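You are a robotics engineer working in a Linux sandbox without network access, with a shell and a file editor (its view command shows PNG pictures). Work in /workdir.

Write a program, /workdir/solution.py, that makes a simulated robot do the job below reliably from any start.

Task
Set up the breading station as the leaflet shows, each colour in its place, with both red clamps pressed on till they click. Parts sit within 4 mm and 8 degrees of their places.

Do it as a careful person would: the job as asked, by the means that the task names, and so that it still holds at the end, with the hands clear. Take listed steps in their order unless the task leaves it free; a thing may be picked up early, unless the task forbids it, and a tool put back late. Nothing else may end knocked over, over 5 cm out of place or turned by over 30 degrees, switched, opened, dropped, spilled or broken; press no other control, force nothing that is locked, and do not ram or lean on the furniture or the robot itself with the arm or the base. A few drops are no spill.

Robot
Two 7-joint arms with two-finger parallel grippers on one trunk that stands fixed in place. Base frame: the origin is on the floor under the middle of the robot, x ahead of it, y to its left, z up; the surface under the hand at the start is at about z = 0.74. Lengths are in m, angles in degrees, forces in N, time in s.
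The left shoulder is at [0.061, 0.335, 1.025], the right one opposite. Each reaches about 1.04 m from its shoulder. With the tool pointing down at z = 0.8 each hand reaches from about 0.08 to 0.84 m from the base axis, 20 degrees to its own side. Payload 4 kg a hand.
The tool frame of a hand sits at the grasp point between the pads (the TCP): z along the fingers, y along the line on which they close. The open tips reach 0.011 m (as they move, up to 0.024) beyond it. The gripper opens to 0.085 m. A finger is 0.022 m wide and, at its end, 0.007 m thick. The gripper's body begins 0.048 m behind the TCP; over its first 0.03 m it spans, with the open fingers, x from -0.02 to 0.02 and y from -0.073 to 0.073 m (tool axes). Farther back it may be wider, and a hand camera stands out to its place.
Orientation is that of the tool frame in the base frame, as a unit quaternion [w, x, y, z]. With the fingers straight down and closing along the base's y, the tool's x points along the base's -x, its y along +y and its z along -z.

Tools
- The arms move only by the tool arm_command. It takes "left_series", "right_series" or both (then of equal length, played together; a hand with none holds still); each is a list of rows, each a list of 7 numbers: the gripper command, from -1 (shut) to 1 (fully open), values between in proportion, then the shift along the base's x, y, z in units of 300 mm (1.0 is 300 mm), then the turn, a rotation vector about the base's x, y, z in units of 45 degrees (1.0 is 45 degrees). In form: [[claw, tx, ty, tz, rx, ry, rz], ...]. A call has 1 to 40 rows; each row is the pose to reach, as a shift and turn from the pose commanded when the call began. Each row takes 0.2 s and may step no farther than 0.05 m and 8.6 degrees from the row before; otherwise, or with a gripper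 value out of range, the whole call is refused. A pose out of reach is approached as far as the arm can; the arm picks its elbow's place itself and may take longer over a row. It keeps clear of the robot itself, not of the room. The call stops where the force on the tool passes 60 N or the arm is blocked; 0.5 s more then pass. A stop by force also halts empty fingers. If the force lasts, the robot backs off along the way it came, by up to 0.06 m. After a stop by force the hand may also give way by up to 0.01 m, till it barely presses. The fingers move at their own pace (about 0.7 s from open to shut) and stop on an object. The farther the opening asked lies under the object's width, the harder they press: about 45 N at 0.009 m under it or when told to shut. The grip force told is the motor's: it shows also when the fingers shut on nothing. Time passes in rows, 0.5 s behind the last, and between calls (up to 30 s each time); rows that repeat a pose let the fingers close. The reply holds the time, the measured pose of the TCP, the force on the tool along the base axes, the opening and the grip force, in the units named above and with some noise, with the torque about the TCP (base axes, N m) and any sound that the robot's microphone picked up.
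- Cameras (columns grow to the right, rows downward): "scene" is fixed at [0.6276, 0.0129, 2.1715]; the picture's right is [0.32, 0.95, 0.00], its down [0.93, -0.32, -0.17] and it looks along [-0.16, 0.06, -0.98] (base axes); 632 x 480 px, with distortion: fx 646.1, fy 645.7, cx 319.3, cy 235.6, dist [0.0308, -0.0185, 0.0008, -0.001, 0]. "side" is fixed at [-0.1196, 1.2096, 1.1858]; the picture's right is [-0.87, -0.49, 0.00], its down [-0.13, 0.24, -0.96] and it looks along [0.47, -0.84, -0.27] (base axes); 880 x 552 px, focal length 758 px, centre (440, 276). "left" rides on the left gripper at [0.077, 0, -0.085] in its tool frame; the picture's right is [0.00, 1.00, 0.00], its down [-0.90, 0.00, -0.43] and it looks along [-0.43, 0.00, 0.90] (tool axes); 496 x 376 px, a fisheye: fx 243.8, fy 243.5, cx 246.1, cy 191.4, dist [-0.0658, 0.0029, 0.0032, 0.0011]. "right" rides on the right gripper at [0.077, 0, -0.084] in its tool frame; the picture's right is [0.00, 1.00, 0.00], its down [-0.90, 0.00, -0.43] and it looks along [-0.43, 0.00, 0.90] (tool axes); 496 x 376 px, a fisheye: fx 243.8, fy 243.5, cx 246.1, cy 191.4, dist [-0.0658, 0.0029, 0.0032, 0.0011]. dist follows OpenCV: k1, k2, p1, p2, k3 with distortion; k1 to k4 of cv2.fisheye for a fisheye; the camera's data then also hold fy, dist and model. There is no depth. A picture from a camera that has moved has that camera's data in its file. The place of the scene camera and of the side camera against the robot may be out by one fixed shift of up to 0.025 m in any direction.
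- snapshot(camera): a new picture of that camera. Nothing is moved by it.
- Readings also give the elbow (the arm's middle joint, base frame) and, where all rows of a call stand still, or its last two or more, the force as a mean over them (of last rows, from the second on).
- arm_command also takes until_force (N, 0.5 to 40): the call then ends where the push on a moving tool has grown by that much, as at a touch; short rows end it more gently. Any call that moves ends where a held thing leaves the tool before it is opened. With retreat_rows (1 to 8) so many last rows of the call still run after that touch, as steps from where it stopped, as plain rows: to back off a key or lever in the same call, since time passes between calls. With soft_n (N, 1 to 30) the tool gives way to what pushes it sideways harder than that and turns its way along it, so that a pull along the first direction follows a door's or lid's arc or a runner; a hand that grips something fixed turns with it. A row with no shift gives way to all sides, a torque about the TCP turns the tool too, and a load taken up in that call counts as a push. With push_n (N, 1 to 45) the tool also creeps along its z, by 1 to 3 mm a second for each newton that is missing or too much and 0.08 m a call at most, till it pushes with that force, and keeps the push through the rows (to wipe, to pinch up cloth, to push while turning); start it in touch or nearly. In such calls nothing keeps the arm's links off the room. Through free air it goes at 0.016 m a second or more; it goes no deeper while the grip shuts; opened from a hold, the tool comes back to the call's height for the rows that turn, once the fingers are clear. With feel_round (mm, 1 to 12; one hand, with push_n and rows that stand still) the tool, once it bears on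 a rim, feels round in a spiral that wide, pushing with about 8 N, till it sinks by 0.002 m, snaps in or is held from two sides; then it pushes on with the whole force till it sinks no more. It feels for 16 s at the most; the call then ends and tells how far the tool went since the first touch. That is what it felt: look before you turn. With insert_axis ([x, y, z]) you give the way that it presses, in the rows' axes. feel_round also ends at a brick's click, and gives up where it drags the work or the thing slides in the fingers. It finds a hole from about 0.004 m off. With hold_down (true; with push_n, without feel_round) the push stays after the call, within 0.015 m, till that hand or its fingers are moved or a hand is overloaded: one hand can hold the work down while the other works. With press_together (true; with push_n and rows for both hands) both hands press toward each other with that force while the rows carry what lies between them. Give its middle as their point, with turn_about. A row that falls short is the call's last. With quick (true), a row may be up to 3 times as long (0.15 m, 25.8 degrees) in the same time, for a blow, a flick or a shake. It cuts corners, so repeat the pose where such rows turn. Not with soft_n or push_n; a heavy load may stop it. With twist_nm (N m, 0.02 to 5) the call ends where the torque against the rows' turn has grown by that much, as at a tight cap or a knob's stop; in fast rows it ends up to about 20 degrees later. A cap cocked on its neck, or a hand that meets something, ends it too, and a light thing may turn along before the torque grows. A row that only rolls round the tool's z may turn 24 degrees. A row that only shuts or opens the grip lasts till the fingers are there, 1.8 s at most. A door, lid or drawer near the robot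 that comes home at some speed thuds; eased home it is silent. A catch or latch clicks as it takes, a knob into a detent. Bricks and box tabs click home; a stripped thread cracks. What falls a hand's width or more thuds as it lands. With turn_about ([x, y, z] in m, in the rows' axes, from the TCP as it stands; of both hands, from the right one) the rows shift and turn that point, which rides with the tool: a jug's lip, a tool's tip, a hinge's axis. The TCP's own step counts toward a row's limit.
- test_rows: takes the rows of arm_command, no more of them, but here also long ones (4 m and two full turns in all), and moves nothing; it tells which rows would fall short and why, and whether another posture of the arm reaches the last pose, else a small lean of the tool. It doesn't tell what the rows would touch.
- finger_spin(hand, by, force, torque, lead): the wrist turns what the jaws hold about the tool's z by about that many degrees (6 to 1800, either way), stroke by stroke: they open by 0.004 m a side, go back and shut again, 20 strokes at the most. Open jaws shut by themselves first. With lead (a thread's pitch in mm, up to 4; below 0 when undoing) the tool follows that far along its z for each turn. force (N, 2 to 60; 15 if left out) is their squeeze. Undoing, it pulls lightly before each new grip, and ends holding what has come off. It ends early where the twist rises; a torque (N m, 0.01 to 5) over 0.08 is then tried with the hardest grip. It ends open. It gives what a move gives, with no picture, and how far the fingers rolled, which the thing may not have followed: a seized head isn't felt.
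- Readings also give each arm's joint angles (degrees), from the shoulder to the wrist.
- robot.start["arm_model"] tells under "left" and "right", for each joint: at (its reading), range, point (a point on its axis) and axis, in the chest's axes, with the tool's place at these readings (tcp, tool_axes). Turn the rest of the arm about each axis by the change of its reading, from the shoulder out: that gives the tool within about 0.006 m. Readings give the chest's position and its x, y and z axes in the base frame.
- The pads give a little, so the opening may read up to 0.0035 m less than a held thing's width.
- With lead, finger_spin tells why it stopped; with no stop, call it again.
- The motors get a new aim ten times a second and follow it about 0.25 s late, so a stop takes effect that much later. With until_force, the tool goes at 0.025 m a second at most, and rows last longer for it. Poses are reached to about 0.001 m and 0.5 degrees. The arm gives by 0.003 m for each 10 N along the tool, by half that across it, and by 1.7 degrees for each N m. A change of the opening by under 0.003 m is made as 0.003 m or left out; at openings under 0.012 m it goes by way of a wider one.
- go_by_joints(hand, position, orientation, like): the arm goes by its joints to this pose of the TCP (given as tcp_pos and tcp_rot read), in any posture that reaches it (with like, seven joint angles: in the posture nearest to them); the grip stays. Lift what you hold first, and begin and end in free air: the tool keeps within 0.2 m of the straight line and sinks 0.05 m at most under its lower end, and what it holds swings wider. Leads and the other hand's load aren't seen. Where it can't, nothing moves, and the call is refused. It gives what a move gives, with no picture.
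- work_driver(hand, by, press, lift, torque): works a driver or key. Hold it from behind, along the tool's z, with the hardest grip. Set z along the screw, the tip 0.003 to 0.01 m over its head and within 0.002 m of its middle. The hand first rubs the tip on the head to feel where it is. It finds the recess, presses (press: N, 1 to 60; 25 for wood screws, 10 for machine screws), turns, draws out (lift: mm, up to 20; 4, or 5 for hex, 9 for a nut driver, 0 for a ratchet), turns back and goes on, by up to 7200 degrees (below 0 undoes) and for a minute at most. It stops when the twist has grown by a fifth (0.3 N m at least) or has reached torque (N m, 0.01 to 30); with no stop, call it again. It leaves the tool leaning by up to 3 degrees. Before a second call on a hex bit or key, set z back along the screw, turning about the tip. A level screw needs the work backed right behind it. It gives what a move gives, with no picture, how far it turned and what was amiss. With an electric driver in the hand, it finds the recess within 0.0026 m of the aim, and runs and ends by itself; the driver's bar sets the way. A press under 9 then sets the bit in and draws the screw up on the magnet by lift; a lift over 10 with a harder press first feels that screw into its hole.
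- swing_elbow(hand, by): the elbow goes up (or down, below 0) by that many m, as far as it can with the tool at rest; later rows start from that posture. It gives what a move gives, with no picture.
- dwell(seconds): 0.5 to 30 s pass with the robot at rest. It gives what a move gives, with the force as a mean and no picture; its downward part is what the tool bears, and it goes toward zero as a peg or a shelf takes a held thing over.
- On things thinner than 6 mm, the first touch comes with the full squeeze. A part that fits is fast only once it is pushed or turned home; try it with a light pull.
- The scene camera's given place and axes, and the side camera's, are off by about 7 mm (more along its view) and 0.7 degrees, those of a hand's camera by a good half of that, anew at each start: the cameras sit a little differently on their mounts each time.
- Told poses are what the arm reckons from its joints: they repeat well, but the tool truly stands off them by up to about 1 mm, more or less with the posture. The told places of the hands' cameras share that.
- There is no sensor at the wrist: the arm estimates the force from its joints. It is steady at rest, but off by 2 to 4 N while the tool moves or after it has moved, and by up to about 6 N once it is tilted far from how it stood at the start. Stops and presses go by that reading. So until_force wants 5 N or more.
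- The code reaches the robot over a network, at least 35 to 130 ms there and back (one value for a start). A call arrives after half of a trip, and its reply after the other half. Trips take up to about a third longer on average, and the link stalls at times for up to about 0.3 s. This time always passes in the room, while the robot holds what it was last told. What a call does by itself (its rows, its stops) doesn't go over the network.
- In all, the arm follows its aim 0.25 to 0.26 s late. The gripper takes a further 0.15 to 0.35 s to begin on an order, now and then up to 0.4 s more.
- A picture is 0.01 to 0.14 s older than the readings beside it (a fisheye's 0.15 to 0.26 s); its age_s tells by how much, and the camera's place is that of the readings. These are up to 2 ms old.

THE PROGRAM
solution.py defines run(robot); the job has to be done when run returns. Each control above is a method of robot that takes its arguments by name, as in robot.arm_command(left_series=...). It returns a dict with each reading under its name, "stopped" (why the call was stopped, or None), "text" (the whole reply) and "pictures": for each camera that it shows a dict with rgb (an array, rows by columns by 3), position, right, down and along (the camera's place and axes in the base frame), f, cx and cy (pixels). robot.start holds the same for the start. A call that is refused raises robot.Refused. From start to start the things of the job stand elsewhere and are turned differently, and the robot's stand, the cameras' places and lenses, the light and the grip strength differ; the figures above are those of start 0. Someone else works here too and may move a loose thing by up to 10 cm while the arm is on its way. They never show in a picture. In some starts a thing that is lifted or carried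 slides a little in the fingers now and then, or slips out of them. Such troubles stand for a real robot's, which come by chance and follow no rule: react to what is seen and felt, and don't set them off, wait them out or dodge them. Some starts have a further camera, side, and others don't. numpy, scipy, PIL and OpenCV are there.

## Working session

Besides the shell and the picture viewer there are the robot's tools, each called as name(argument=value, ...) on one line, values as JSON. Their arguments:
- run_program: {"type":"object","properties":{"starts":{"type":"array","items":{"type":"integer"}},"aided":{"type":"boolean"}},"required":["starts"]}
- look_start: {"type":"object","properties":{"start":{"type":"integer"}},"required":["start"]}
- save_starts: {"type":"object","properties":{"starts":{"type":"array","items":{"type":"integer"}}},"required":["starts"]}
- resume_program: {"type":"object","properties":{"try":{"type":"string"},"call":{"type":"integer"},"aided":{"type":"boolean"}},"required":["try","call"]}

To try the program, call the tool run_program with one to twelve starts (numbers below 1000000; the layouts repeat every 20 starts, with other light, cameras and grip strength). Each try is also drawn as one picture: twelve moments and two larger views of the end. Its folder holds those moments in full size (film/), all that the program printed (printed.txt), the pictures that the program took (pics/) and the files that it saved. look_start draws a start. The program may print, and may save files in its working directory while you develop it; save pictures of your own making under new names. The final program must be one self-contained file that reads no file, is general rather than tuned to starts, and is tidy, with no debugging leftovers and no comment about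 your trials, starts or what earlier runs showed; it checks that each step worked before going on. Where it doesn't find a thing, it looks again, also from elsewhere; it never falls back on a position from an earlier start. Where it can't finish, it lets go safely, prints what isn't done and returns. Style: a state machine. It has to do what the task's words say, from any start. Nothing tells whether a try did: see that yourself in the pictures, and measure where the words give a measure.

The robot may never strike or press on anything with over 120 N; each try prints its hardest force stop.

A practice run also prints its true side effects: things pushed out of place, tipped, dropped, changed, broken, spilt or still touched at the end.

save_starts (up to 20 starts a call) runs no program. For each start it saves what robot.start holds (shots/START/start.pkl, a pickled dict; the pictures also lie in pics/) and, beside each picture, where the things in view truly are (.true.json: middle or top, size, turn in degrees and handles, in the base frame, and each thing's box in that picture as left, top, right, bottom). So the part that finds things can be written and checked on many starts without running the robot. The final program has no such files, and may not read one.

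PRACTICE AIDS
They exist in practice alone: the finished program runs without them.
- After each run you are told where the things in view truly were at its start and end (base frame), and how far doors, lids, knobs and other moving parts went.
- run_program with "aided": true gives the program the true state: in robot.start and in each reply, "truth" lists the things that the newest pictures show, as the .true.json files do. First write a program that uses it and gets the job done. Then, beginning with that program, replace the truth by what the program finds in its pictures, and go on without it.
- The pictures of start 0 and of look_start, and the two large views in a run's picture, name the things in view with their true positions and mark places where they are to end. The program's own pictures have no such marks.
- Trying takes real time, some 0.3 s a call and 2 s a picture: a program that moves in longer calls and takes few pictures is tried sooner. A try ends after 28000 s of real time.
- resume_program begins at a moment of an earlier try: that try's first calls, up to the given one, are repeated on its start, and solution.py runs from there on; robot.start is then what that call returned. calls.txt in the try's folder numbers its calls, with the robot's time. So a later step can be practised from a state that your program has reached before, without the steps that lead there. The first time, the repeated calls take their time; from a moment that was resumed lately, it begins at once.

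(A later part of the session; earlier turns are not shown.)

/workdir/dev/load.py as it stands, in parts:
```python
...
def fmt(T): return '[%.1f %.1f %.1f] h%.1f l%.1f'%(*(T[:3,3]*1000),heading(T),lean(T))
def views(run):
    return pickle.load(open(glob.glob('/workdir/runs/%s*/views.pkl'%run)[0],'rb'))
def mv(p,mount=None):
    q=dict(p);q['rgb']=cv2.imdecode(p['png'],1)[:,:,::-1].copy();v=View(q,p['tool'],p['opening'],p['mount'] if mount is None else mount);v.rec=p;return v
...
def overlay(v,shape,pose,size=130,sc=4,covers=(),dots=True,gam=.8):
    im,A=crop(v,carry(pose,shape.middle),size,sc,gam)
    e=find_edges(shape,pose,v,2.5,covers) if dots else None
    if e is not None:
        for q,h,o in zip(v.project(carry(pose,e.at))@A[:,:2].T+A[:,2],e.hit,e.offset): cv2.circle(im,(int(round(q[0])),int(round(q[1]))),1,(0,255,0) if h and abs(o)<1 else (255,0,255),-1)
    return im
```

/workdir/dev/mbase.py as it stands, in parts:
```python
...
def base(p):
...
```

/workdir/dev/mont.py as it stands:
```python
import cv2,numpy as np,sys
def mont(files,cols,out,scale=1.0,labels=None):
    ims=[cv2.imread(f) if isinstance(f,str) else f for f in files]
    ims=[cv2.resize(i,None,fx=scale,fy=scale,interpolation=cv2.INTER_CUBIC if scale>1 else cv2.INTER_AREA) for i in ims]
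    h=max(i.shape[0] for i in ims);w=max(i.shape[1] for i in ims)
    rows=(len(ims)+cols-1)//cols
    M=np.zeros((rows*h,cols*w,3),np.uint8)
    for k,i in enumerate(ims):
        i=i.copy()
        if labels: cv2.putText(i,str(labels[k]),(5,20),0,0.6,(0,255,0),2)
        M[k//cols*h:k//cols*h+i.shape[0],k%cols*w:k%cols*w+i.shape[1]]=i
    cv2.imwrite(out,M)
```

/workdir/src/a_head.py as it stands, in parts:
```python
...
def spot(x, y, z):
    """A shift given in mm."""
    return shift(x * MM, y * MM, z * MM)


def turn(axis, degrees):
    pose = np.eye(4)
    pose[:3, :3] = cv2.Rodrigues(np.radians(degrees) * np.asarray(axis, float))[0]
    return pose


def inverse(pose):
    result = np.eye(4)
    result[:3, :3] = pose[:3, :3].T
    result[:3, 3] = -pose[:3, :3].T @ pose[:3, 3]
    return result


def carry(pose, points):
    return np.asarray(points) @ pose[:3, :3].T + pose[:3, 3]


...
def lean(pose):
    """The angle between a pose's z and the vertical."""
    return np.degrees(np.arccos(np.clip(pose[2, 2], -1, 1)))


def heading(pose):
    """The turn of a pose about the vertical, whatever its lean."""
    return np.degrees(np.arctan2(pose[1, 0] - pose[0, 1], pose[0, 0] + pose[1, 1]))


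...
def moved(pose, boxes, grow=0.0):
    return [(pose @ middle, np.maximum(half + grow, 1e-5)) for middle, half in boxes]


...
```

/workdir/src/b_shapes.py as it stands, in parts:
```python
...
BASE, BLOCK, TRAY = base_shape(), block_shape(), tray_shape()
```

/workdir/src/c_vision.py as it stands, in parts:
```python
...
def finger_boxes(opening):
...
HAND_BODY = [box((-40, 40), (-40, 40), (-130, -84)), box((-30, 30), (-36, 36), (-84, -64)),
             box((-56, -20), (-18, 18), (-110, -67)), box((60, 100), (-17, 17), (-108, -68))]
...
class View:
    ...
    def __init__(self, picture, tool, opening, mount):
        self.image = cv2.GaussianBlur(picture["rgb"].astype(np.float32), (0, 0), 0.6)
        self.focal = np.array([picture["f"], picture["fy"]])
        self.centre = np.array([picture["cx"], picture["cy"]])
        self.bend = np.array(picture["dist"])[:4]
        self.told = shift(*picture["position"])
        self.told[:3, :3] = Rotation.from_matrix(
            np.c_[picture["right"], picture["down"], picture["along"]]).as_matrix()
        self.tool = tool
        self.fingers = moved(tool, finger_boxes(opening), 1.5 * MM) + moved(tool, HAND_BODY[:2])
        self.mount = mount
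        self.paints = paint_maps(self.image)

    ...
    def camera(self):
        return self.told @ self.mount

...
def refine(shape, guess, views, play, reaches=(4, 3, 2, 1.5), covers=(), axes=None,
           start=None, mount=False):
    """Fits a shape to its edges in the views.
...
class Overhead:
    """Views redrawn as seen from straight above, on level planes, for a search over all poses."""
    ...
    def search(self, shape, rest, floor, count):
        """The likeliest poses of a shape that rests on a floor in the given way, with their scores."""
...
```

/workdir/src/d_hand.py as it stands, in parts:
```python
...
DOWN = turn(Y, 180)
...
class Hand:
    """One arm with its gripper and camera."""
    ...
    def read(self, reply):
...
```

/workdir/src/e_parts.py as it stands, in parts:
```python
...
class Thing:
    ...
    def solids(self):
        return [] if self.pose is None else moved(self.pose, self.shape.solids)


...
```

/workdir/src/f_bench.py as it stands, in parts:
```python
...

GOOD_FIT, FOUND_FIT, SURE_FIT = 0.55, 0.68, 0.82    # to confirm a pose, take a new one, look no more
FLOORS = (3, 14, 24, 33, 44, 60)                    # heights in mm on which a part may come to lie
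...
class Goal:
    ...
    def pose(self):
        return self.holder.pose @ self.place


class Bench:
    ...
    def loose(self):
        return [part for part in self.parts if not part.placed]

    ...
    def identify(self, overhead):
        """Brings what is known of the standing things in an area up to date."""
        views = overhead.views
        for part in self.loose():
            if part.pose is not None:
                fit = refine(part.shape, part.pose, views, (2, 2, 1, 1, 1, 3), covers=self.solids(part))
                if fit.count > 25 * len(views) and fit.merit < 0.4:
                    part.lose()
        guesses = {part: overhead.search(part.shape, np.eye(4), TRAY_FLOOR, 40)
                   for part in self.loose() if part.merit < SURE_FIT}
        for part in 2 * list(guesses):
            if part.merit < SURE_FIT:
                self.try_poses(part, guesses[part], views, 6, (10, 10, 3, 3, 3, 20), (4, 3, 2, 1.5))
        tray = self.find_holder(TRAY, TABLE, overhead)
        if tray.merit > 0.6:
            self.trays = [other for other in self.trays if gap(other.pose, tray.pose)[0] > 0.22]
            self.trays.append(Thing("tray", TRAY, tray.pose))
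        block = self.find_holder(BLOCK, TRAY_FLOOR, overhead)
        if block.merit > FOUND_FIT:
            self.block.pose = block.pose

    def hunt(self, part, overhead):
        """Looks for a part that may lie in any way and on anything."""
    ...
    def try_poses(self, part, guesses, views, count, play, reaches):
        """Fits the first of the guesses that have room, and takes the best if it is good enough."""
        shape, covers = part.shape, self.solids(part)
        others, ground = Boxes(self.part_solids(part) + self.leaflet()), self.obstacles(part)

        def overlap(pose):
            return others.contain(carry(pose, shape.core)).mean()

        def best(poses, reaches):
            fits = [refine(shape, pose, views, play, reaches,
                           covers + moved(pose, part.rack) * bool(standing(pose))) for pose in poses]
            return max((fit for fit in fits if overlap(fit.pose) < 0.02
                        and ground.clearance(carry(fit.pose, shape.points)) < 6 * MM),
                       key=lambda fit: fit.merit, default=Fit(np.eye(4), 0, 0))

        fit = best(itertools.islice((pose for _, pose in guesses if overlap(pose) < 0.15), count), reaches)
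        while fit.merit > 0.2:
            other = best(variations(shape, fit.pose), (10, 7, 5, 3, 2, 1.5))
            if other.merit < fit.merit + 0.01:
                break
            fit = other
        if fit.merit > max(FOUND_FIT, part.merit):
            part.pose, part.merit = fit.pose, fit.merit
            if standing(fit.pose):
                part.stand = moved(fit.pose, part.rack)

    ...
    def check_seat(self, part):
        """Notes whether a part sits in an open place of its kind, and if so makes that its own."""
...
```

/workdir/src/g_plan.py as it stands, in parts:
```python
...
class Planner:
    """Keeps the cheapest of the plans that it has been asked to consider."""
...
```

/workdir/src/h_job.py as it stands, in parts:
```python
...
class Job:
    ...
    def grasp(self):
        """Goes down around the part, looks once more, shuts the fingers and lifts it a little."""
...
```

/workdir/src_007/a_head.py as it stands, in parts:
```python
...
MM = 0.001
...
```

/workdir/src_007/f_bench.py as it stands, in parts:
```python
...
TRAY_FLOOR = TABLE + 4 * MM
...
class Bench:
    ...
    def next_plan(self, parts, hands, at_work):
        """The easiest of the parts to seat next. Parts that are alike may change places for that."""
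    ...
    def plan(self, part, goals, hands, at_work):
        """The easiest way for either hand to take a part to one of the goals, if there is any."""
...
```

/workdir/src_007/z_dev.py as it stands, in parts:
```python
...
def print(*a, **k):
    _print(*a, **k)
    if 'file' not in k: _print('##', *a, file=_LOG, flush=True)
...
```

```bash
cd /workdir; cat dev/load.py dev/t20.py dev/t21.py; ls runs
```

```text
import glob,pickle,sys,time
for f in sorted(glob.glob('/workdir/src/[a-y]_*.py')): exec(compile(open(f).read(),f,'exec'))
from mont import mont
def mk(pic,mount):
    T=np.eye(4);T[:3,:3]=pic['R'];T[:3,3]=pic['p'];return View(pic,T,pic['width'],mount)
def show(view,items,sc=2,covers=(),crop=None,gam=1):
    im=cv2.resize(np.clip(255*(view.image[:,:,::-1]/255)**gam,0,255).astype(np.uint8),None,fx=sc,fy=sc,interpolation=cv2.INTER_CUBIC);U=[]
    for shape,pose in items:
        e=find_edges(shape,pose,view,2.5,covers)
        if e is None: continue
        uv=(view.project(carry(pose,e.at))+.5)*sc-.5;U.append(uv)
        for q,h,o in zip(uv,e.hit,e.offset): cv2.circle(im,(int(round(q[0])),int(round(q[1]))),1 if sc>1.5 else 0,(0,255,0) if h and abs(o)<1 else (255,0,255),-1)
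    if crop and U:
        c=(np.concatenate(U).min(0)+np.concatenate(U).max(0))/2;im=cv2.getRectSubPix(im,(crop,crop),tuple(map(float,c)))
    return im
def fmt(T): return '[%.1f %.1f %.1f] h%.1f l%.1f'%(*(T[:3,3]*1000),heading(T),lean(T))
def views(run):
    return pickle.load(open(glob.glob('/workdir/runs/%s*/views.pkl'%run)[0],'rb'))
def mv(p,mount=None):
    q=dict(p);q['rgb']=cv2.imdecode(p['png'],1)[:,:,::-1].copy();v=View(q,p['tool'],p['opening'],p['mount'] if mount is None else mount);v.rec=p;return v
PARTS={p.name:p for p in station_parts()}
def covers_of(p,skip):
    return (moved(p['base'],BASE.solids) if p['base'] is not None else [])+p['racks']+[s for n,T in p['poses'].items() if T is not None and n!=skip for s in moved(T,PARTS[n].shape.solids)]
def crop(v,point,size=130,sc=4,gam=.8):
    c=v.project(np.array([point]))[0];A=np.array([[sc,0,size*sc/2-c[0]*sc],[0,sc,size*sc/2-c[1]*sc]])
    im=cv2.warpAffine(cv2.imdecode(v.rec['png'],1),A,(size*sc,size*sc),flags=cv2.INTER_CUBIC)
    return np.clip(255*(im/255)**gam,0,255).astype(np.uint8),A
def overlay(v,shape,pose,size=130,sc=4,covers=(),dots=True,gam=.8):
    im,A=crop(v,carry(pose,shape.middle),size,sc,gam)
    e=find_edges(shape,pose,v,2.5,covers) if dots else None
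    if e is not None:
        for q,h,o in zip(v.project(carry(pose,e.at))@A[:,:2].T+A[:,2],e.hit,e.offset): cv2.circle(im,(int(round(q[0])),int(round(q[1]))),1,(0,255,0) if h and abs(o)<1 else (255,0,255),-1)
    return im
from load import *
class R: start=pickle.load(open('../shots/1/start.pkl','rb'))
def survey(run):
    V=views(run);b=Bench();b.base.pose=V[21]['base'];t=time.time()
    for idx,s in ((range(9,13),1),(range(21,25),-1)):
        vs=[mv(V[i]) for i in idx];o=Overhead(vs,(.48,b.base.pose[1,3]+.35*s),.28);b.identify(o)
    print(run,'%.0fs'%(time.time()-t),'missing',[p.name for p in b.parts if p.pose is None],'weak',[(p.name,round(p.merit,2)) for p in b.parts if 0<p.merit<.82],'trays',len(b.trays),'block',b.block.pose is not None and fmt(b.block.pose),flush=True)
    return b,o,V
if __name__=='__main__':
  for run in sys.argv[1:]:
    b,o,V=survey('007_start'+run)
    pickle.dump(([(p.pose,p.merit,p.stand) for p in b.parts],b.base.pose,b.block.pose,[t.pose for t in b.trays]),open('state%s.pkl'%run,'wb'))
from t20 import *
b,o,V=survey('007_start205')
for p in b.parts:
    if p.pose is not None:
        f=refine(p.shape,p.pose,o.views if p.pose[1,3]<0 else [mv(V[i]) for i in range(9,13)],[1]*6,covers=b.solids(p));print(p.name,fmt(p.pose),'%.2f %d %.2f'%(f.support,f.count,f.colour))
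p=[p for p in b.parts if p.name=='white sign'][0]
others=Boxes(b.part_solids(p)+b.leaflet())
for s,g in o.search(p.shape,np.eye(4),TRAY_FLOOR,60):
    ov=others.contain(carry(g,p.shape.core)).mean()
    f=refine(p.shape,g,o.views,(10,10,3,3,3,20),(4,3,2,1.5),b.solids(p)+moved(g,p.rack));print('  %.2f ov %.2f'%(s,ov),fmt(g),'->',fmt(f.pose),'%.2f %d %.2f %.2f'%(f.support,f.count,f.colour,f.merit))
mont([crop(v,(.505,-.393,.79),190,2)[0] for v in o.views],4,'../view/a.png')
002_start5
003_start0
004_start0
005_start0
006_start101
006_start102
006_start105
006_start114
007_start200
007_start201
007_start202
007_start203
007_start204
007_start205
007_start206
007_start207
007_start213
007_start214
007_start218
007_start219
008_start2
009_start2
```

```bash
cd /workdir; python - <<'P'
import re
def sub(f,a,b):
    s=open(f).read(); assert a in s,(f,a); open(f,'w').write(s.replace(a,b))
sub('src/c_vision.py',"moved(tool, finger_boxes(opening), 1.5 * MM) + moved(tool, HAND_BODY[:2])","moved(tool, finger_boxes(opening), 1.5 * MM) + moved(tool, HAND_BODY[:2], 4 * MM)")
sub('src/f_bench.py',"0.55, 0.68, 0.82 ","0.55, 0.68, 0.76 ")
sub('src/f_bench.py',"guesses[part], views, 6, (10","guesses[part], views, 10, (10")
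P
cd dev; sed -i 's/0<p.merit<.82/0<p.merit<.8/' t20.py; export OMP_NUM_THREADS=1 OPENBLAS_NUM_THREADS=1; (python t20.py 200 202 203 204 205 206 > /tmp/a.txt 2>&1 &  python t20.py 207 213 214 218 219 > /tmp/b.txt 2>&1; wait); cat /tmp/a.txt /tmp/b.txt
```

```text
007_start200 22s missing [] weak [('blue pan', np.float64(0.79)), ('purple shaker', np.float64(0.78))] trays 2 block [434.5 -292.6 744.1] h89.8 l0.0
007_start202 19s missing [] weak [] trays 2 block [484.1 -392.8 744.1] h90.0 l0.0
007_start203 26s missing [] weak [] trays 2 block [477.9 -282.7 744.1] h90.1 l0.0
007_start204 19s missing [] weak [] trays 2 block [383.7 -396.7 744.1] h92.7 l0.0
007_start205 22s missing ['blue pan'] weak [('blue shaker', np.float64(0.77)), ('black shaker', np.float64(0.78)), ('purple shaker', np.float64(0.77))] trays 2 block [383.9 -393.9 744.2] h90.1 l0.0
007_start206 21s missing [] weak [('orange spoon', np.float64(0.8))] trays 2 block [434.6 -442.8 744.3] h89.9 l0.0
007_start207 24s missing [] weak [('blue pan', np.float64(0.74)), ('blue shaker', np.float64(0.76))] trays 2 block [485.9 -342.1 744.1] h90.1 l0.0
007_start213 26s missing ['orange spoon'] weak [('black shaker', np.float64(0.75))] trays 2 block [385.4 -242.6 744.3] h90.3 l0.0
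007_start214 23s missing [] weak [('blue shaker', np.float64(0.77)), ('green spoon', np.float64(0.78))] trays 2 block [535.4 -442.6 744.2] h90.3 l0.0
007_start218 21s missing [] weak [('orange spoon', np.float64(0.8))] trays 2 block [535.8 -290.9 744.3] h90.6 l0.0
007_start219 23s missing [] weak [('blue pan', np.float64(0.71)), ('purple shaker', np.float64(0.72))] trays 2 block [383.3 -442.8 744.4] h90.2 l0.0
```

```bash
cd /workdir/dev; cat > t25.py <<'P'
from t20 import *
rows=[]
for run in ('205','219','207'):
    V=views('007_start'+run)
    b=Bench();b.base.pose=V[21]['base']
    vs=[mv(V[i]) for i in range(9,13)];o=Overhead(vs,(.48,b.base.pose[1,3]+.35),.28);b.identify(o)
    for p in b.parts:
        if p.step in(2,6):
            if p.pose is None:
                for s,g in o.search(p.shape,np.eye(4),TRAY_FLOOR,4):
                    f=refine(p.shape,g,vs,(10,10,3,3,3,20),(4,3,2,1.5),b.solids(p));print('   %.2f'%s,fmt(g),fmt(f.pose),'%.2f %d %.2f'%(f.support,f.count,f.colour))
            else:
                f=refine(p.shape,p.pose,vs,[1]*6,covers=b.solids(p));print(run,p.name,fmt(p.pose),'%.2f %d %.2f'%(f.support,f.count,f.colour))
    p=[p for p in b.parts if p.name=='blue pan'][0]
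    T=p.pose if p.pose is not None else o.search(p.shape,np.eye(4),TRAY_FLOOR,4)[0][1]
    rows+=[overlay(v,p.shape,T,200,2,b.solids(p)) for v in vs]
mont(rows,4,'../view/a.png')
P
python t25.py
```

```text
205 white pan [417.0 391.7 743.3] h177.2 l0.9 0.85 455 0.87
   1.69 [303.7 398.3 744.0] h175.2 l0.0 [303.8 399.0 743.5] h177.0 l0.8 0.61 333 0.92
   0.95 [336.2 398.3 744.0] h178.6 l0.0 [335.4 396.5 744.9] h177.0 l2.3 0.38 365 0.57
   0.94 [303.7 363.3 744.0] h0.0 l0.0 [302.5 361.1 744.3] h-1.3 l2.9 0.38 325 0.67
   0.89 [418.7 393.3 744.0] h178.6 l0.0 [417.1 391.7 743.3] h177.2 l1.0 0.88 416 0.01
205 yellow pan [530.7 386.2 743.8] h177.2 l0.2 0.93 443 0.75
205 blue shaker [297.7 281.3 744.5] h5.7 l0.5 0.77 261 0.99
205 black shaker [524.4 271.1 744.4] h-5.4 l0.4 0.82 309 0.55
205 purple shaker [411.3 276.8 745.4] h-10.5 l0.1 0.77 271 0.88
219 white pan [431.4 340.4 743.5] h0.5 l0.9 0.94 416 0.86
219 blue pan [317.6 339.6 743.9] h-179.3 l0.8 0.71 295 0.91
219 yellow pan [544.7 341.4 743.9] h0.5 l0.3 0.93 398 0.80
219 blue shaker [343.7 242.0 743.0] h-5.3 l0.4 0.83 214 0.99
219 black shaker [545.9 225.4 743.8] h0.5 l0.1 0.90 219 0.62
219 purple shaker [431.6 224.5 744.2] h-12.3 l0.6 0.72 194 0.83
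207 white pan [517.6 438.3 743.4] h178.3 l0.7 0.90 451 0.82
207 blue pan [403.8 441.7 744.8] h178.3 l0.5 0.74 459 0.97
207 yellow pan [631.8 434.5 743.9] h178.0 l1.1 0.90 382 0.88
207 blue shaker [401.1 326.8 744.6] h0.9 l0.5 0.75 269 0.99
207 black shaker [627.9 319.6 744.5] h-5.9 l0.6 0.91 202 0.96
207 purple shaker [514.5 322.9 744.5] h-4.9 l0.0 0.83 297 0.96
```

View /workdir/view/a.png

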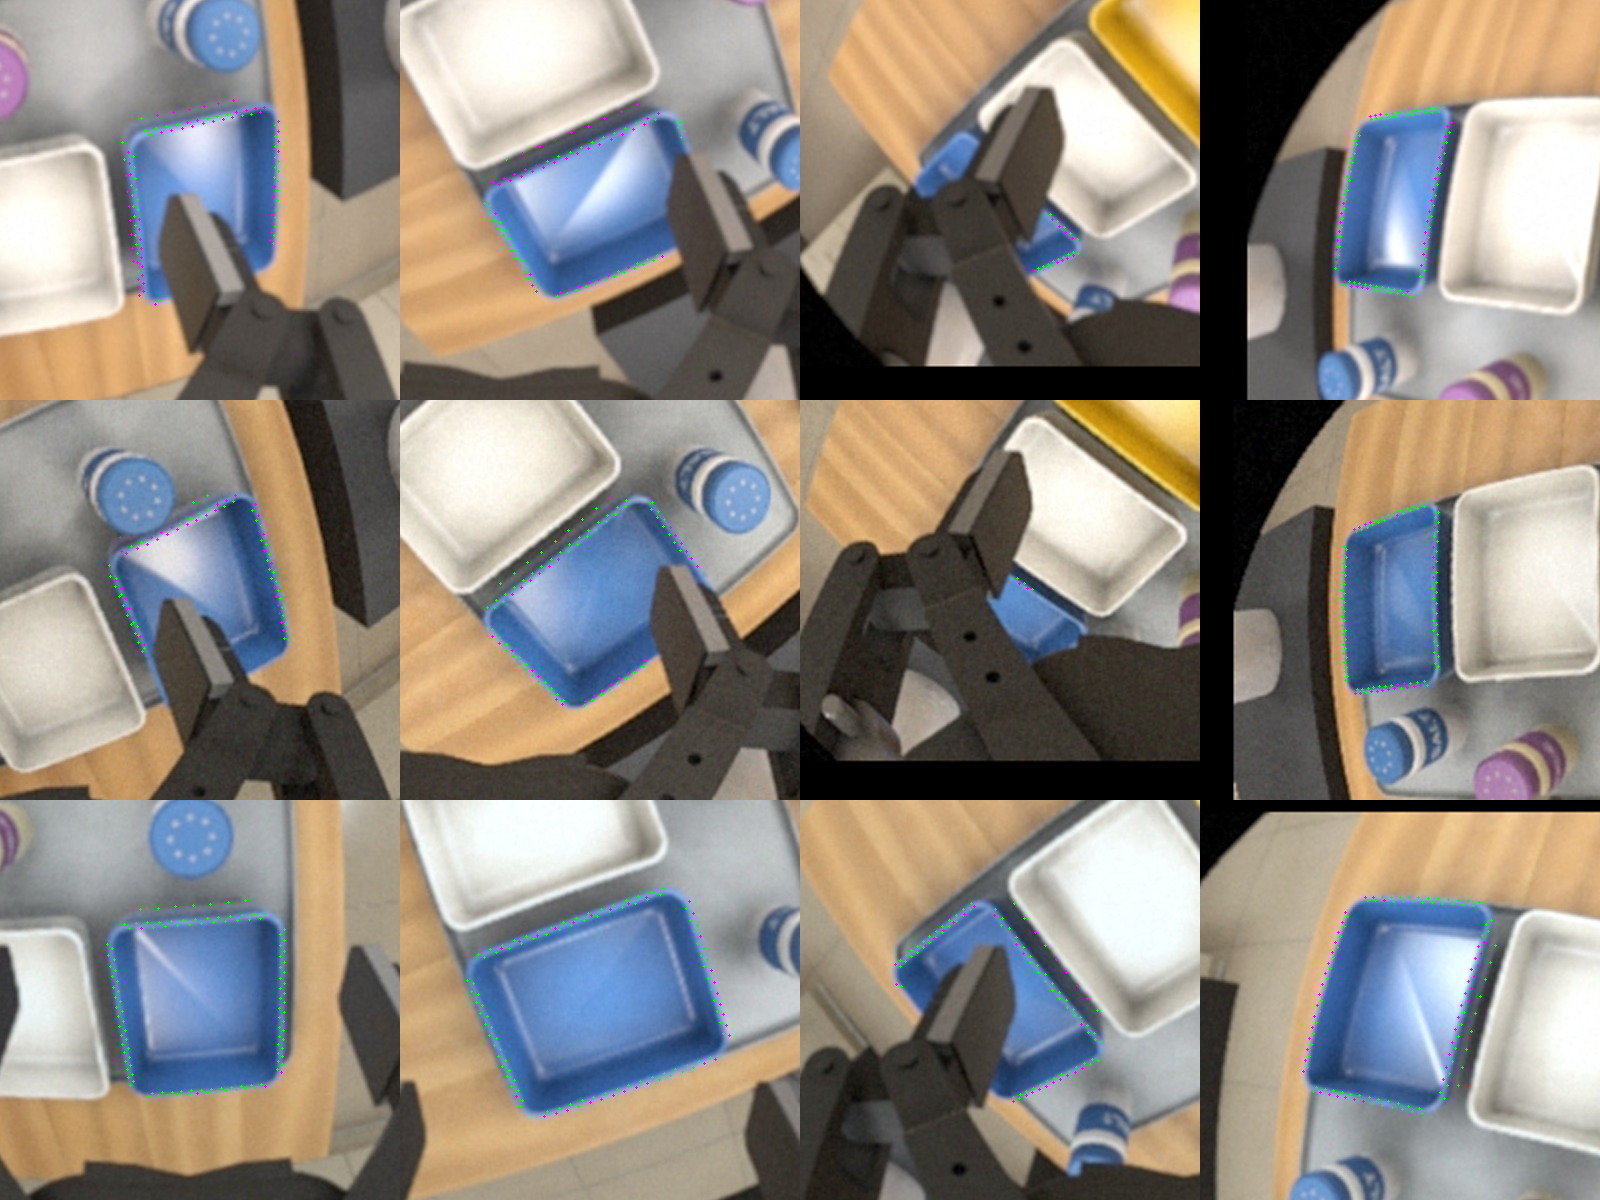

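```bash
cd /workdir/dev; cat > t26.py <<'P'
from t20 import *
rows=[]
for run,i in (('205',9),('207',9),('207',12),('219',10)):
    V=views('007_start'+run)
    b=Bench();b.base.pose=V[21]['base']
    vs=[mv(V[k]) for k in range(9,13)];o=Overhead(vs,(.48,b.base.pose[1,3]+.35),.28)
    p=[p for p in b.parts if p.name=='blue pan'][0]
    T=refine(p.shape,o.search(p.shape,np.eye(4),TRAY_FLOOR,4)[0][1],vs,(10,10,3,3,3,20)).pose
    v=vs[i-9];print(carry(inverse(T),v.camera[:3,3]))
    rows+=[overlay(v,p.shape,T,130,4,dots=d,gam=.6) for d in (0,1)]
mont(rows,4,'../view/a.png')
P
python t26.py
```

```text
[-0.0945817   0.15000272  0.29618935]
[-0.00423083  0.15327341  0.290593  ]
[-0.13040226  0.0284747   0.29311407]
[-0.13687399  0.04320914  0.30386447]
```

View /workdir/view/a.png

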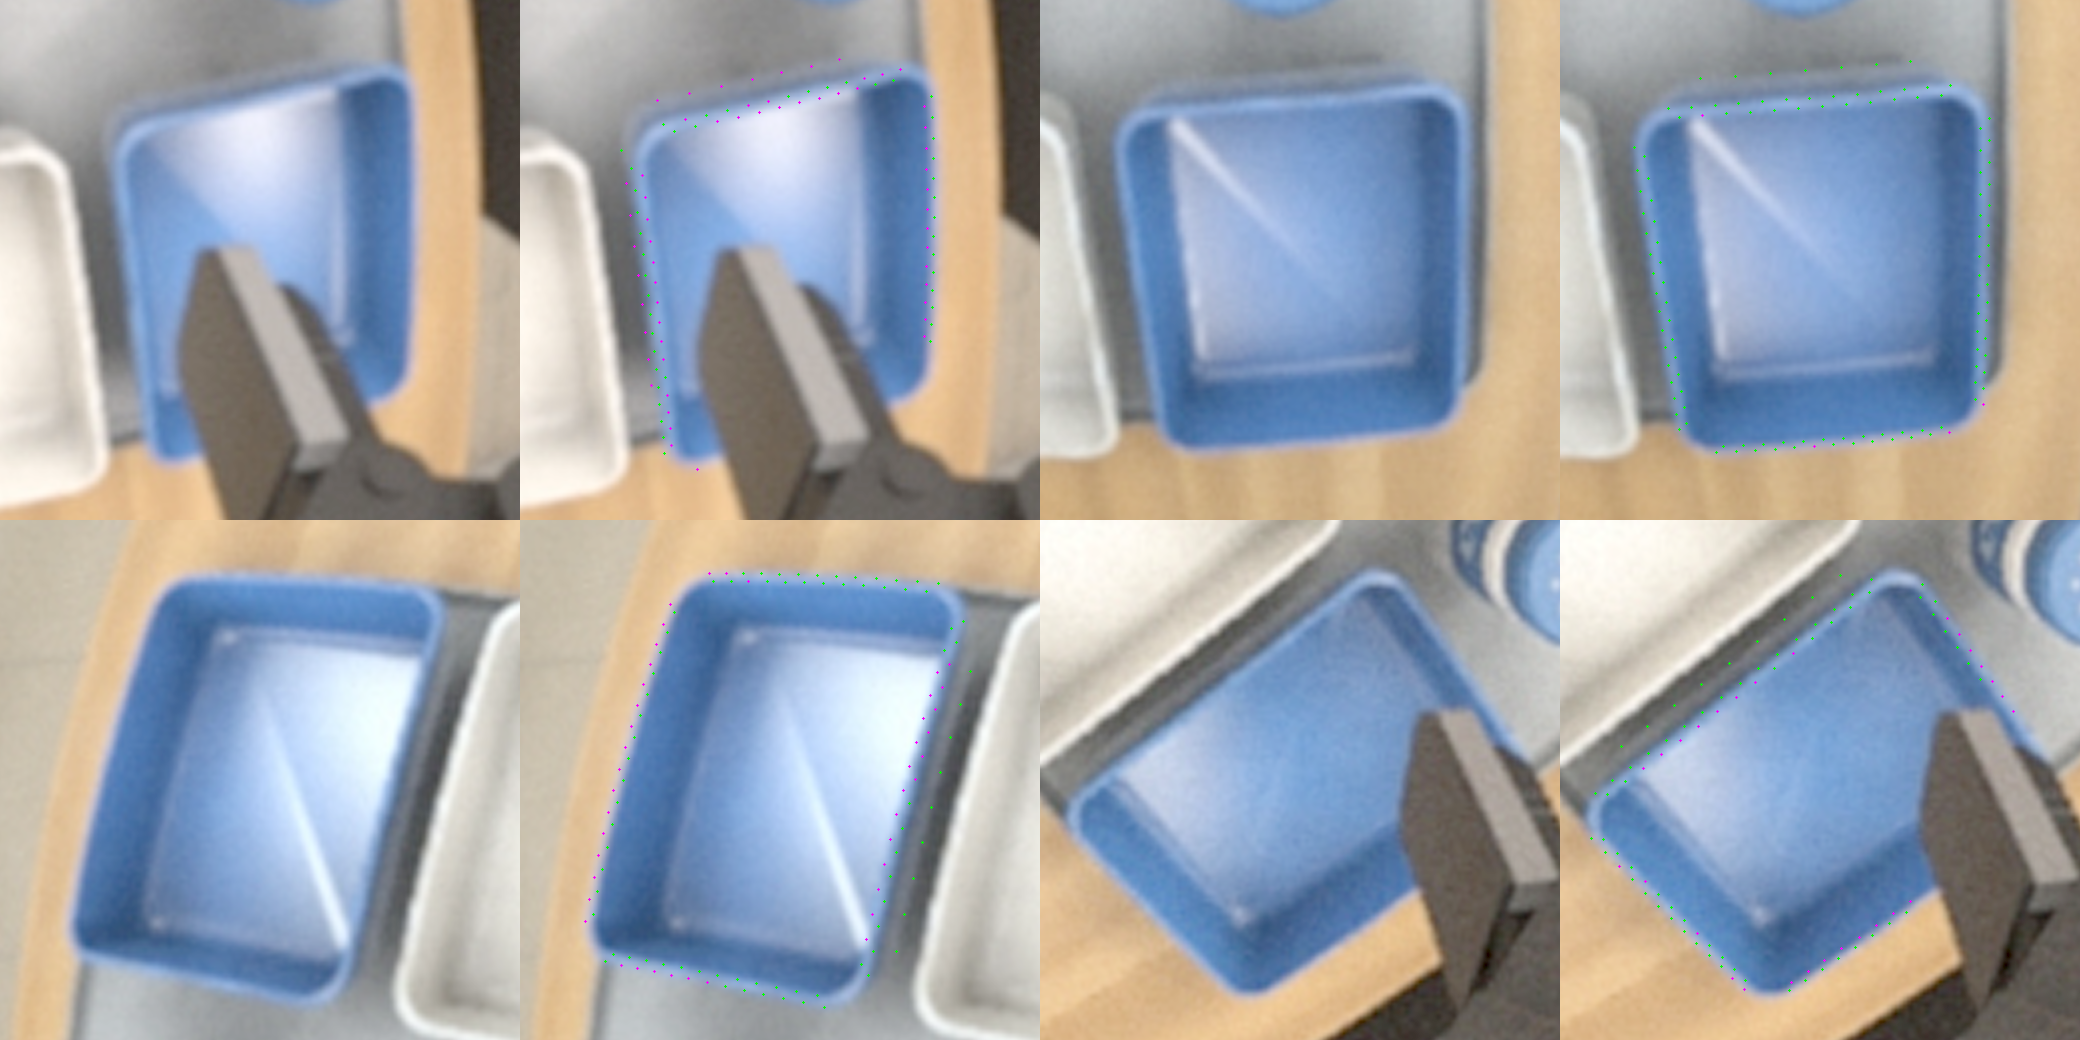

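```bash
cd /workdir; cat > dev/ed.py <<'P'
def sub(f,a,b):
    f='/workdir/src/'+f if '/' not in f else f
    s=open(f).read(); assert s.count(a)==1,(f,a,s.count(a)); open(f,'w').write(s.replace(a,b))
P
cd dev; python - <<'P'
from ed import sub
sub('f_bench.py',"if fit.merit > max(FOUND_FIT, part.merit):","if fit.merit > max(GOOD_FIT if part.setbacks else FOUND_FIT, part.merit):")
P
cat > t27.py <<'P'
from load import *
class R: start=pickle.load(open('../shots/1/start.pkl','rb'))
def tfmt(T): return '[%.1f %.1f %.1f] h%.0f l%.0f' % (*(T[:3, 3] * 1000), heading(T @ DOWN), lean(T @ DOWN))
def state(run):
    P,base,block,trays=pickle.load(open('state%s.pkl'%run,'rb'));b=Bench();b.base.pose=base;b.block.pose=block;b.trays=[Thing('tray',TRAY,t) for t in trays]
    for p,(T,m,s) in zip(b.parts,P): p.pose,p.merit,p.stand=T,m,s
    return b
hands=[Hand(R,'left'),Hand(R,'right')]
def play(b,n=30):
    at=None
    while b.loose() and n:
        n-=1;w=b.loose();due=[p for p in w if p.step==w[0].step];t=time.time()
        pl=Planner(b,hands,at);plan=pl.next_plan(due)
        if not plan: print('  NO PLAN',[p.name for p in due],'%.1fs'%(time.time()-t));return
        p=plan.part;at=plan.hand
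        print('  %-14s %s %-5s cost %.2f grasp %s -> %s %s detour %.1f %.1fs'%(p.name,fmt(p.pose),at.name,pl.cost,tfmt(plan.grasp.pose),plan.goal.holder.name,fmt(plan.goal.pose),plan.goal.detour,time.time()-t),flush=True)
        p.pose=plan.goal.pose
        if not plan.goal.detour: p.snapped=p.snaps;assert b.check_seat(p)
if __name__=='__main__':
  for run in sys.argv[1:]:
    print(run);b=state(run)
    for p in b.parts:
        if p.pose is None:
            if run=='205': p.pose=spot(303.8,399,744)@turn(Z,177)
            else:
                V=views('007_start'+run);b.hunt(p,Overhead([mv(V[i]) for i in range(21,25)],(.48,b.base.pose[1,3]-.35),.28))
    play(b)
P
export OMP_NUM_THREADS=1 OPENBLAS_NUM_THREADS=1; (python t27.py 200 202 203 204 205 206 > /tmp/a.txt 2>&1 &  python t27.py 207 213 214 218 219 > /tmp/b.txt 2>&1; wait); cat /tmp/a.txt /tmp/b.txt | awk '/^[0-9]/ || /NO PLAN/ || /Error|File/ || !/cost 0\.[0-9]/'
```

```text
200
  blue pan       [342.3 493.3 743.7] h180.0 l0.8 left  cost 1.02 grasp [-0.0 -62.1 49.5] h-0 l5 -> base [412.1 104.5 759.1] h88.6 l0.1 detour 0.0 0.7s
  clamp          [378.8 -190.5 742.6] h37.7 l0.6 left  cost 1.00 grasp [-0.0 0.0 30.1] h0 l0 -> base [410.5 42.5 799.1] h88.6 l0.1 detour 0.0 1.1s
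  clamp          [326.9 -292.6 742.8] h89.7 l0.9 left  cost 2.09 grasp [3.1 0.0 34.3] h0 l10 -> base [413.5 166.5 799.1] h88.6 l0.1 detour 0.0 0.6s
202
  clamp          [376.2 -393.0 743.0] h90.3 l0.1 right cost 1.65 grasp [-0.0 -0.0 28.6] h90 l0 -> base [448.8 -60.0 799.0] h88.3 l0.1 detour 0.0 0.7s
  orange spoon   [484.6 -365.8 743.4] h-91.2 l2.9 left  cost 12.98 grasp [-5.4 -20.0 85.7] h-105 l45 -> tray [669.3 329.0 763.5] h35.8 l90.0 detour 6.0 19.6s
  clamp          [434.4 -393.1 743.0] h90.1 l0.8 right cost 2.24 grasp [3.1 -0.0 34.3] h180 l10 -> base [452.5 63.9 799.0] h88.3 l0.1 detour 0.0 0.5s
  orange spoon   [669.3 329.0 763.5] h35.8 l90.0 left  cost 5.03 grasp [-0.0 -20.7 85.7] h-90 l45 -> base [570.1 -156.7 759.3] h-91.7 l0.1 detour 0.0 3.9s
203
  clamp          [364.9 -264.4 743.2] h37.6 l1.3 right cost 1.26 grasp [3.1 -0.0 34.3] h180 l10 -> base [491.0 44.6 799.2] h88.9 l0.1 detour 0.0 1.4s
  clamp          [428.0 -282.9 743.1] h90.1 l1.0 left  cost 3.35 grasp [0.0 5.7 32.1] h-90 l20 -> base [493.5 168.6 799.3] h-91.1 l0.1 detour 0.0 0.5s
  white sign     [597.2 -283.4 743.1] h90.4 l0.8 right cost 1.49 grasp [-7.3 0.0 76.6] h180 l30 -> base [579.7 228.9 759.5] h88.9 l0.1 detour 0.0 2.6s
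204
  blue pan       [293.3 386.7 743.7] h177.4 l0.6 left  cost 1.67 grasp [-2.9 -62.1 49.2] h-0 l11 -> base [398.0 0.8 758.9] h90.1 l0.1 detour 0.0 1.0s
  clamp          [275.6 -401.3 741.6] h92.6 l0.6 right cost 2.96 grasp [-0.0 -5.7 32.1] h-90 l20 -> base [397.8 62.8 799.0] h-89.9 l0.1 detour 0.0 0.8s
  green spoon    [385.0 -423.7 743.3] h-88.1 l0.2 right cost 14.99 grasp [0.0 20.7 70.7] h90 l45 -> tray [282.3 -364.8 749.7] h-177.6 l89.9 detour 6.0 20.2s
  clamp          [334.0 -398.8 742.2] h92.7 l1.1 right cost 2.39 grasp [-6.2 0.0 33.5] h0 l20 -> base [398.0 -61.2 798.9] h-89.9 l0.1 detour 0.0 0.5s
  green spoon    [282.3 -364.8 749.7] h-177.6 l89.9 right cost 8.54 grasp [0.0 20.7 70.7] h90 l45 -> spoon block [384.9 -423.7 744.1] h-177.3 l0.0 detour 2.5 5.7s
205
  white pan      [417.0 391.7 743.3] h177.2 l0.9 left  cost 1.19 grasp [-49.6 5.7 48.5] h89 l21 -> base [521.7 -121.0 759.1] h91.3 l0.2 detour 0.0 1.1s
  blue pan       [303.8 399.0 744.0] h177.0 l0.0 left  cost 1.73 grasp [-2.9 -62.1 49.2] h-0 l11 -> base [518.9 2.9 759.0] h91.3 l0.2 detour 0.0 0.9s
  clamp          [276.3 -394.0 743.0] h90.1 l0.1 right cost 2.59 grasp [-0.0 -5.7 32.1] h-90 l20 -> base [517.7 64.9 799.0] h-88.7 l0.2 detour 0.0 0.7s
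  orange spoon   [384.4 -367.0 744.0] h-90.0 l3.3 left  cost 15.01 grasp [-4.5 -16.8 80.0] h75 l30 -> tray [488.8 313.6 763.5] h-2.8 l89.9 detour 6.0 18.0s
  clamp          [333.5 -371.1 743.3] h168.3 l1.7 right cost 2.85 grasp [-3.1 0.0 34.3] h0 l10 -> base [520.4 -59.0 799.1] h-88.7 l0.2 detour 0.0 0.3s
  orange spoon   [488.8 313.6 763.5] h-2.8 l89.9 left  cost 5.92 grasp [-0.0 -17.3 80.0] h90 l30 -> base [391.5 155.1 759.3] h91.3 l0.2 detour 0.0 5.3s
206
  yellow pan     [576.1 335.1 744.5] h2.1 l0.6 left  cost 1.16 grasp [0.0 61.4 41.5] h180 l5 -> base [424.7 -177.4 759.7] h89.6 l0.0 detour 0.0 1.4s
  blue pan       [349.2 327.3 745.2] h2.0 l0.3 left  cost 1.44 grasp [2.9 62.1 49.2] h180 l11 -> base [425.6 -53.4 759.7] h89.6 l0.0 detour 0.0 1.1s
  clamp          [327.1 -442.4 743.8] h89.7 l1.1 right cost 2.01 grasp [-0.0 -2.9 32.9] h-90 l10 -> base [426.0 8.6 799.7] h-90.4 l0.0 detour 0.0 0.7s
  green spoon    [434.7 -469.7 744.5] h-91.3 l0.1 right cost 14.36 grasp [4.5 -16.8 80.0] h105 l30 -> tray [335.2 -292.5 757.6] h179.8 l90.0 detour 6.1 19.7s
  clamp          [385.0 -442.6 743.6] h89.8 l0.5 right cost 2.01 grasp [-3.1 0.0 29.8] h0 l10 -> base [425.2 -115.4 799.7] h-90.4 l0.0 detour 0.0 0.4s
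  green spoon    [335.2 -292.5 757.6] h179.8 l90.0 right cost 6.87 grasp [-4.5 -16.8 80.0] h75 l30 -> base [549.0 -139.2 759.7] h-90.4 l0.0 detour 0.0 4.6s
207
  clamp          [429.1 -317.7 743.7] h67.4 l1.2 right cost 1.69 grasp [0.0 0.0 28.6] h-90 l0 -> base [509.0 112.0 799.2] h91.9 l0.1 detour 0.0 0.7s
  clamp          [378.5 -342.5 743.7] h89.8 l2.6 right cost 2.32 grasp [-0.0 -2.9 28.4] h-90 l10 -> base [513.0 -11.9 799.2] h-88.1 l0.1 detour 0.0 0.7s
  white sign     [605.4 -342.2 744.4] h89.9 l0.1 right cost 1.29 grasp [-7.3 0.0 76.6] h180 l30 -> base [592.0 176.8 759.4] h91.9 l0.1 detour 0.0 2.5s
213
  blue pan       [290.6 519.9 743.4] h179.2 l0.6 left  cost 1.11 grasp [-0.0 -62.1 49.5] h-0 l5 -> base [402.3 145.9 759.0] h93.4 l0.2 detour 0.0 0.7s
  orange spoon   [411.9 -218.1 758.7] h-160.8 l89.5 left  cost 8.93 grasp [19.3 11.2 77.9] h-150 l60 -> spoon block [385.3 -215.6 744.3] h30.3 l0.0 detour 2.5 2.5s
  clamp          [275.6 -217.0 742.5] h3.0 l1.6 left  cost 1.26 grasp [-0.0 0.0 30.1] h0 l0 -> base [405.9 84.0 799.0] h93.4 l0.2 detour 0.0 0.2s
  orange spoon   [385.3 -215.6 744.3] h30.3 l0.0 right cost 12.66 grasp [0.0 20.7 70.7] h90 l45 -> tray [285.5 -273.1 749.7] h180.0 l90.0 detour 6.0 17.9s
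  clamp          [336.3 -242.7 743.1] h90.1 l1.5 left  cost 2.21 grasp [3.1 0.0 29.8] h0 l10 -> base [398.5 207.8 799.0] h-86.6 l0.2 detour 0.0 0.7s
  orange spoon   [285.5 -273.1 749.7] h180.0 l90.0 right cost 7.96 grasp [0.0 20.7 70.7] h90 l45 -> base [535.3 -1.5 759.3] h-146.6 l0.2 detour 2.5 4.8s
214
  clamp          [485.3 -443.0 743.0] h90.1 l1.3 right cost 3.03 grasp [0.0 2.9 32.9] h-90 l10 -> base [554.2 10.5 799.3] h89.5 l0.0 detour 0.0 0.3s
  white sign     [655.5 -443.0 744.4] h90.1 l0.0 right cost 1.01 grasp [-5.0 0.0 77.7] h0 l20 -> base [639.8 71.8 759.4] h89.5 l0.0 detour 0.0 1.7s
218
  blue pan       [469.4 528.2 743.7] h172.2 l0.4 left  cost 1.03 grasp [-0.0 -61.4 41.5] h-0 l5 -> base [507.1 111.2 760.1] h-90.3 l0.1 detour 0.0 1.4s
  clamp          [410.9 -286.4 744.5] h85.4 l0.5 right cost 1.74 grasp [-0.0 -2.9 32.9] h90 l10 -> base [506.7 49.1 800.1] h89.7 l0.1 detour 0.0 0.9s
  clamp          [485.6 -291.4 743.8] h90.1 l1.3 right cost 3.38 grasp [0.0 2.9 28.4] h-90 l10 -> base [507.4 173.1 800.2] h89.7 l0.1 detour 0.0 0.4s
  blue sign      [710.1 -290.8 744.2] h90.4 l0.8 right cost 1.12 grasp [-5.0 0.0 77.7] h0 l20 -> base [592.1 110.7 760.2] h89.7 l0.1 detour 0.0 3.2s
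  white sign     [655.4 -290.7 744.3] h90.0 l0.4 right cost 1.92 grasp [-20.3 0.0 76.6] h180 l30 -> base [592.8 234.7 760.3] h89.7 l0.1 detour 0.0 2.5s
219
  yellow pan     [544.7 341.4 743.9] h0.5 l0.3 left  cost 1.35 grasp [0.0 61.4 41.5] h180 l5 -> base [389.9 -181.4 759.8] h91.5 l0.0 detour 0.0 1.6s
  blue pan       [317.6 339.6 743.9] h-179.3 l0.8 left  cost 1.69 grasp [-2.9 -62.1 49.2] h-0 l11 -> base [386.7 -57.5 759.8] h91.5 l0.0 detour 0.0 0.8s
  clamp          [346.2 -351.9 744.2] h91.7 l1.5 right cost 1.23 grasp [-0.0 -2.9 28.4] h90 l10 -> base [388.3 -119.5 799.8] h91.5 l0.0 detour 0.0 0.4s
  clamp          [276.0 -442.6 744.1] h89.8 l1.0 right cost 2.53 grasp [-6.2 0.0 33.5] h0 l20 -> base [385.1 4.5 799.8] h-88.5 l0.0 detour 0.0 0.4s
```

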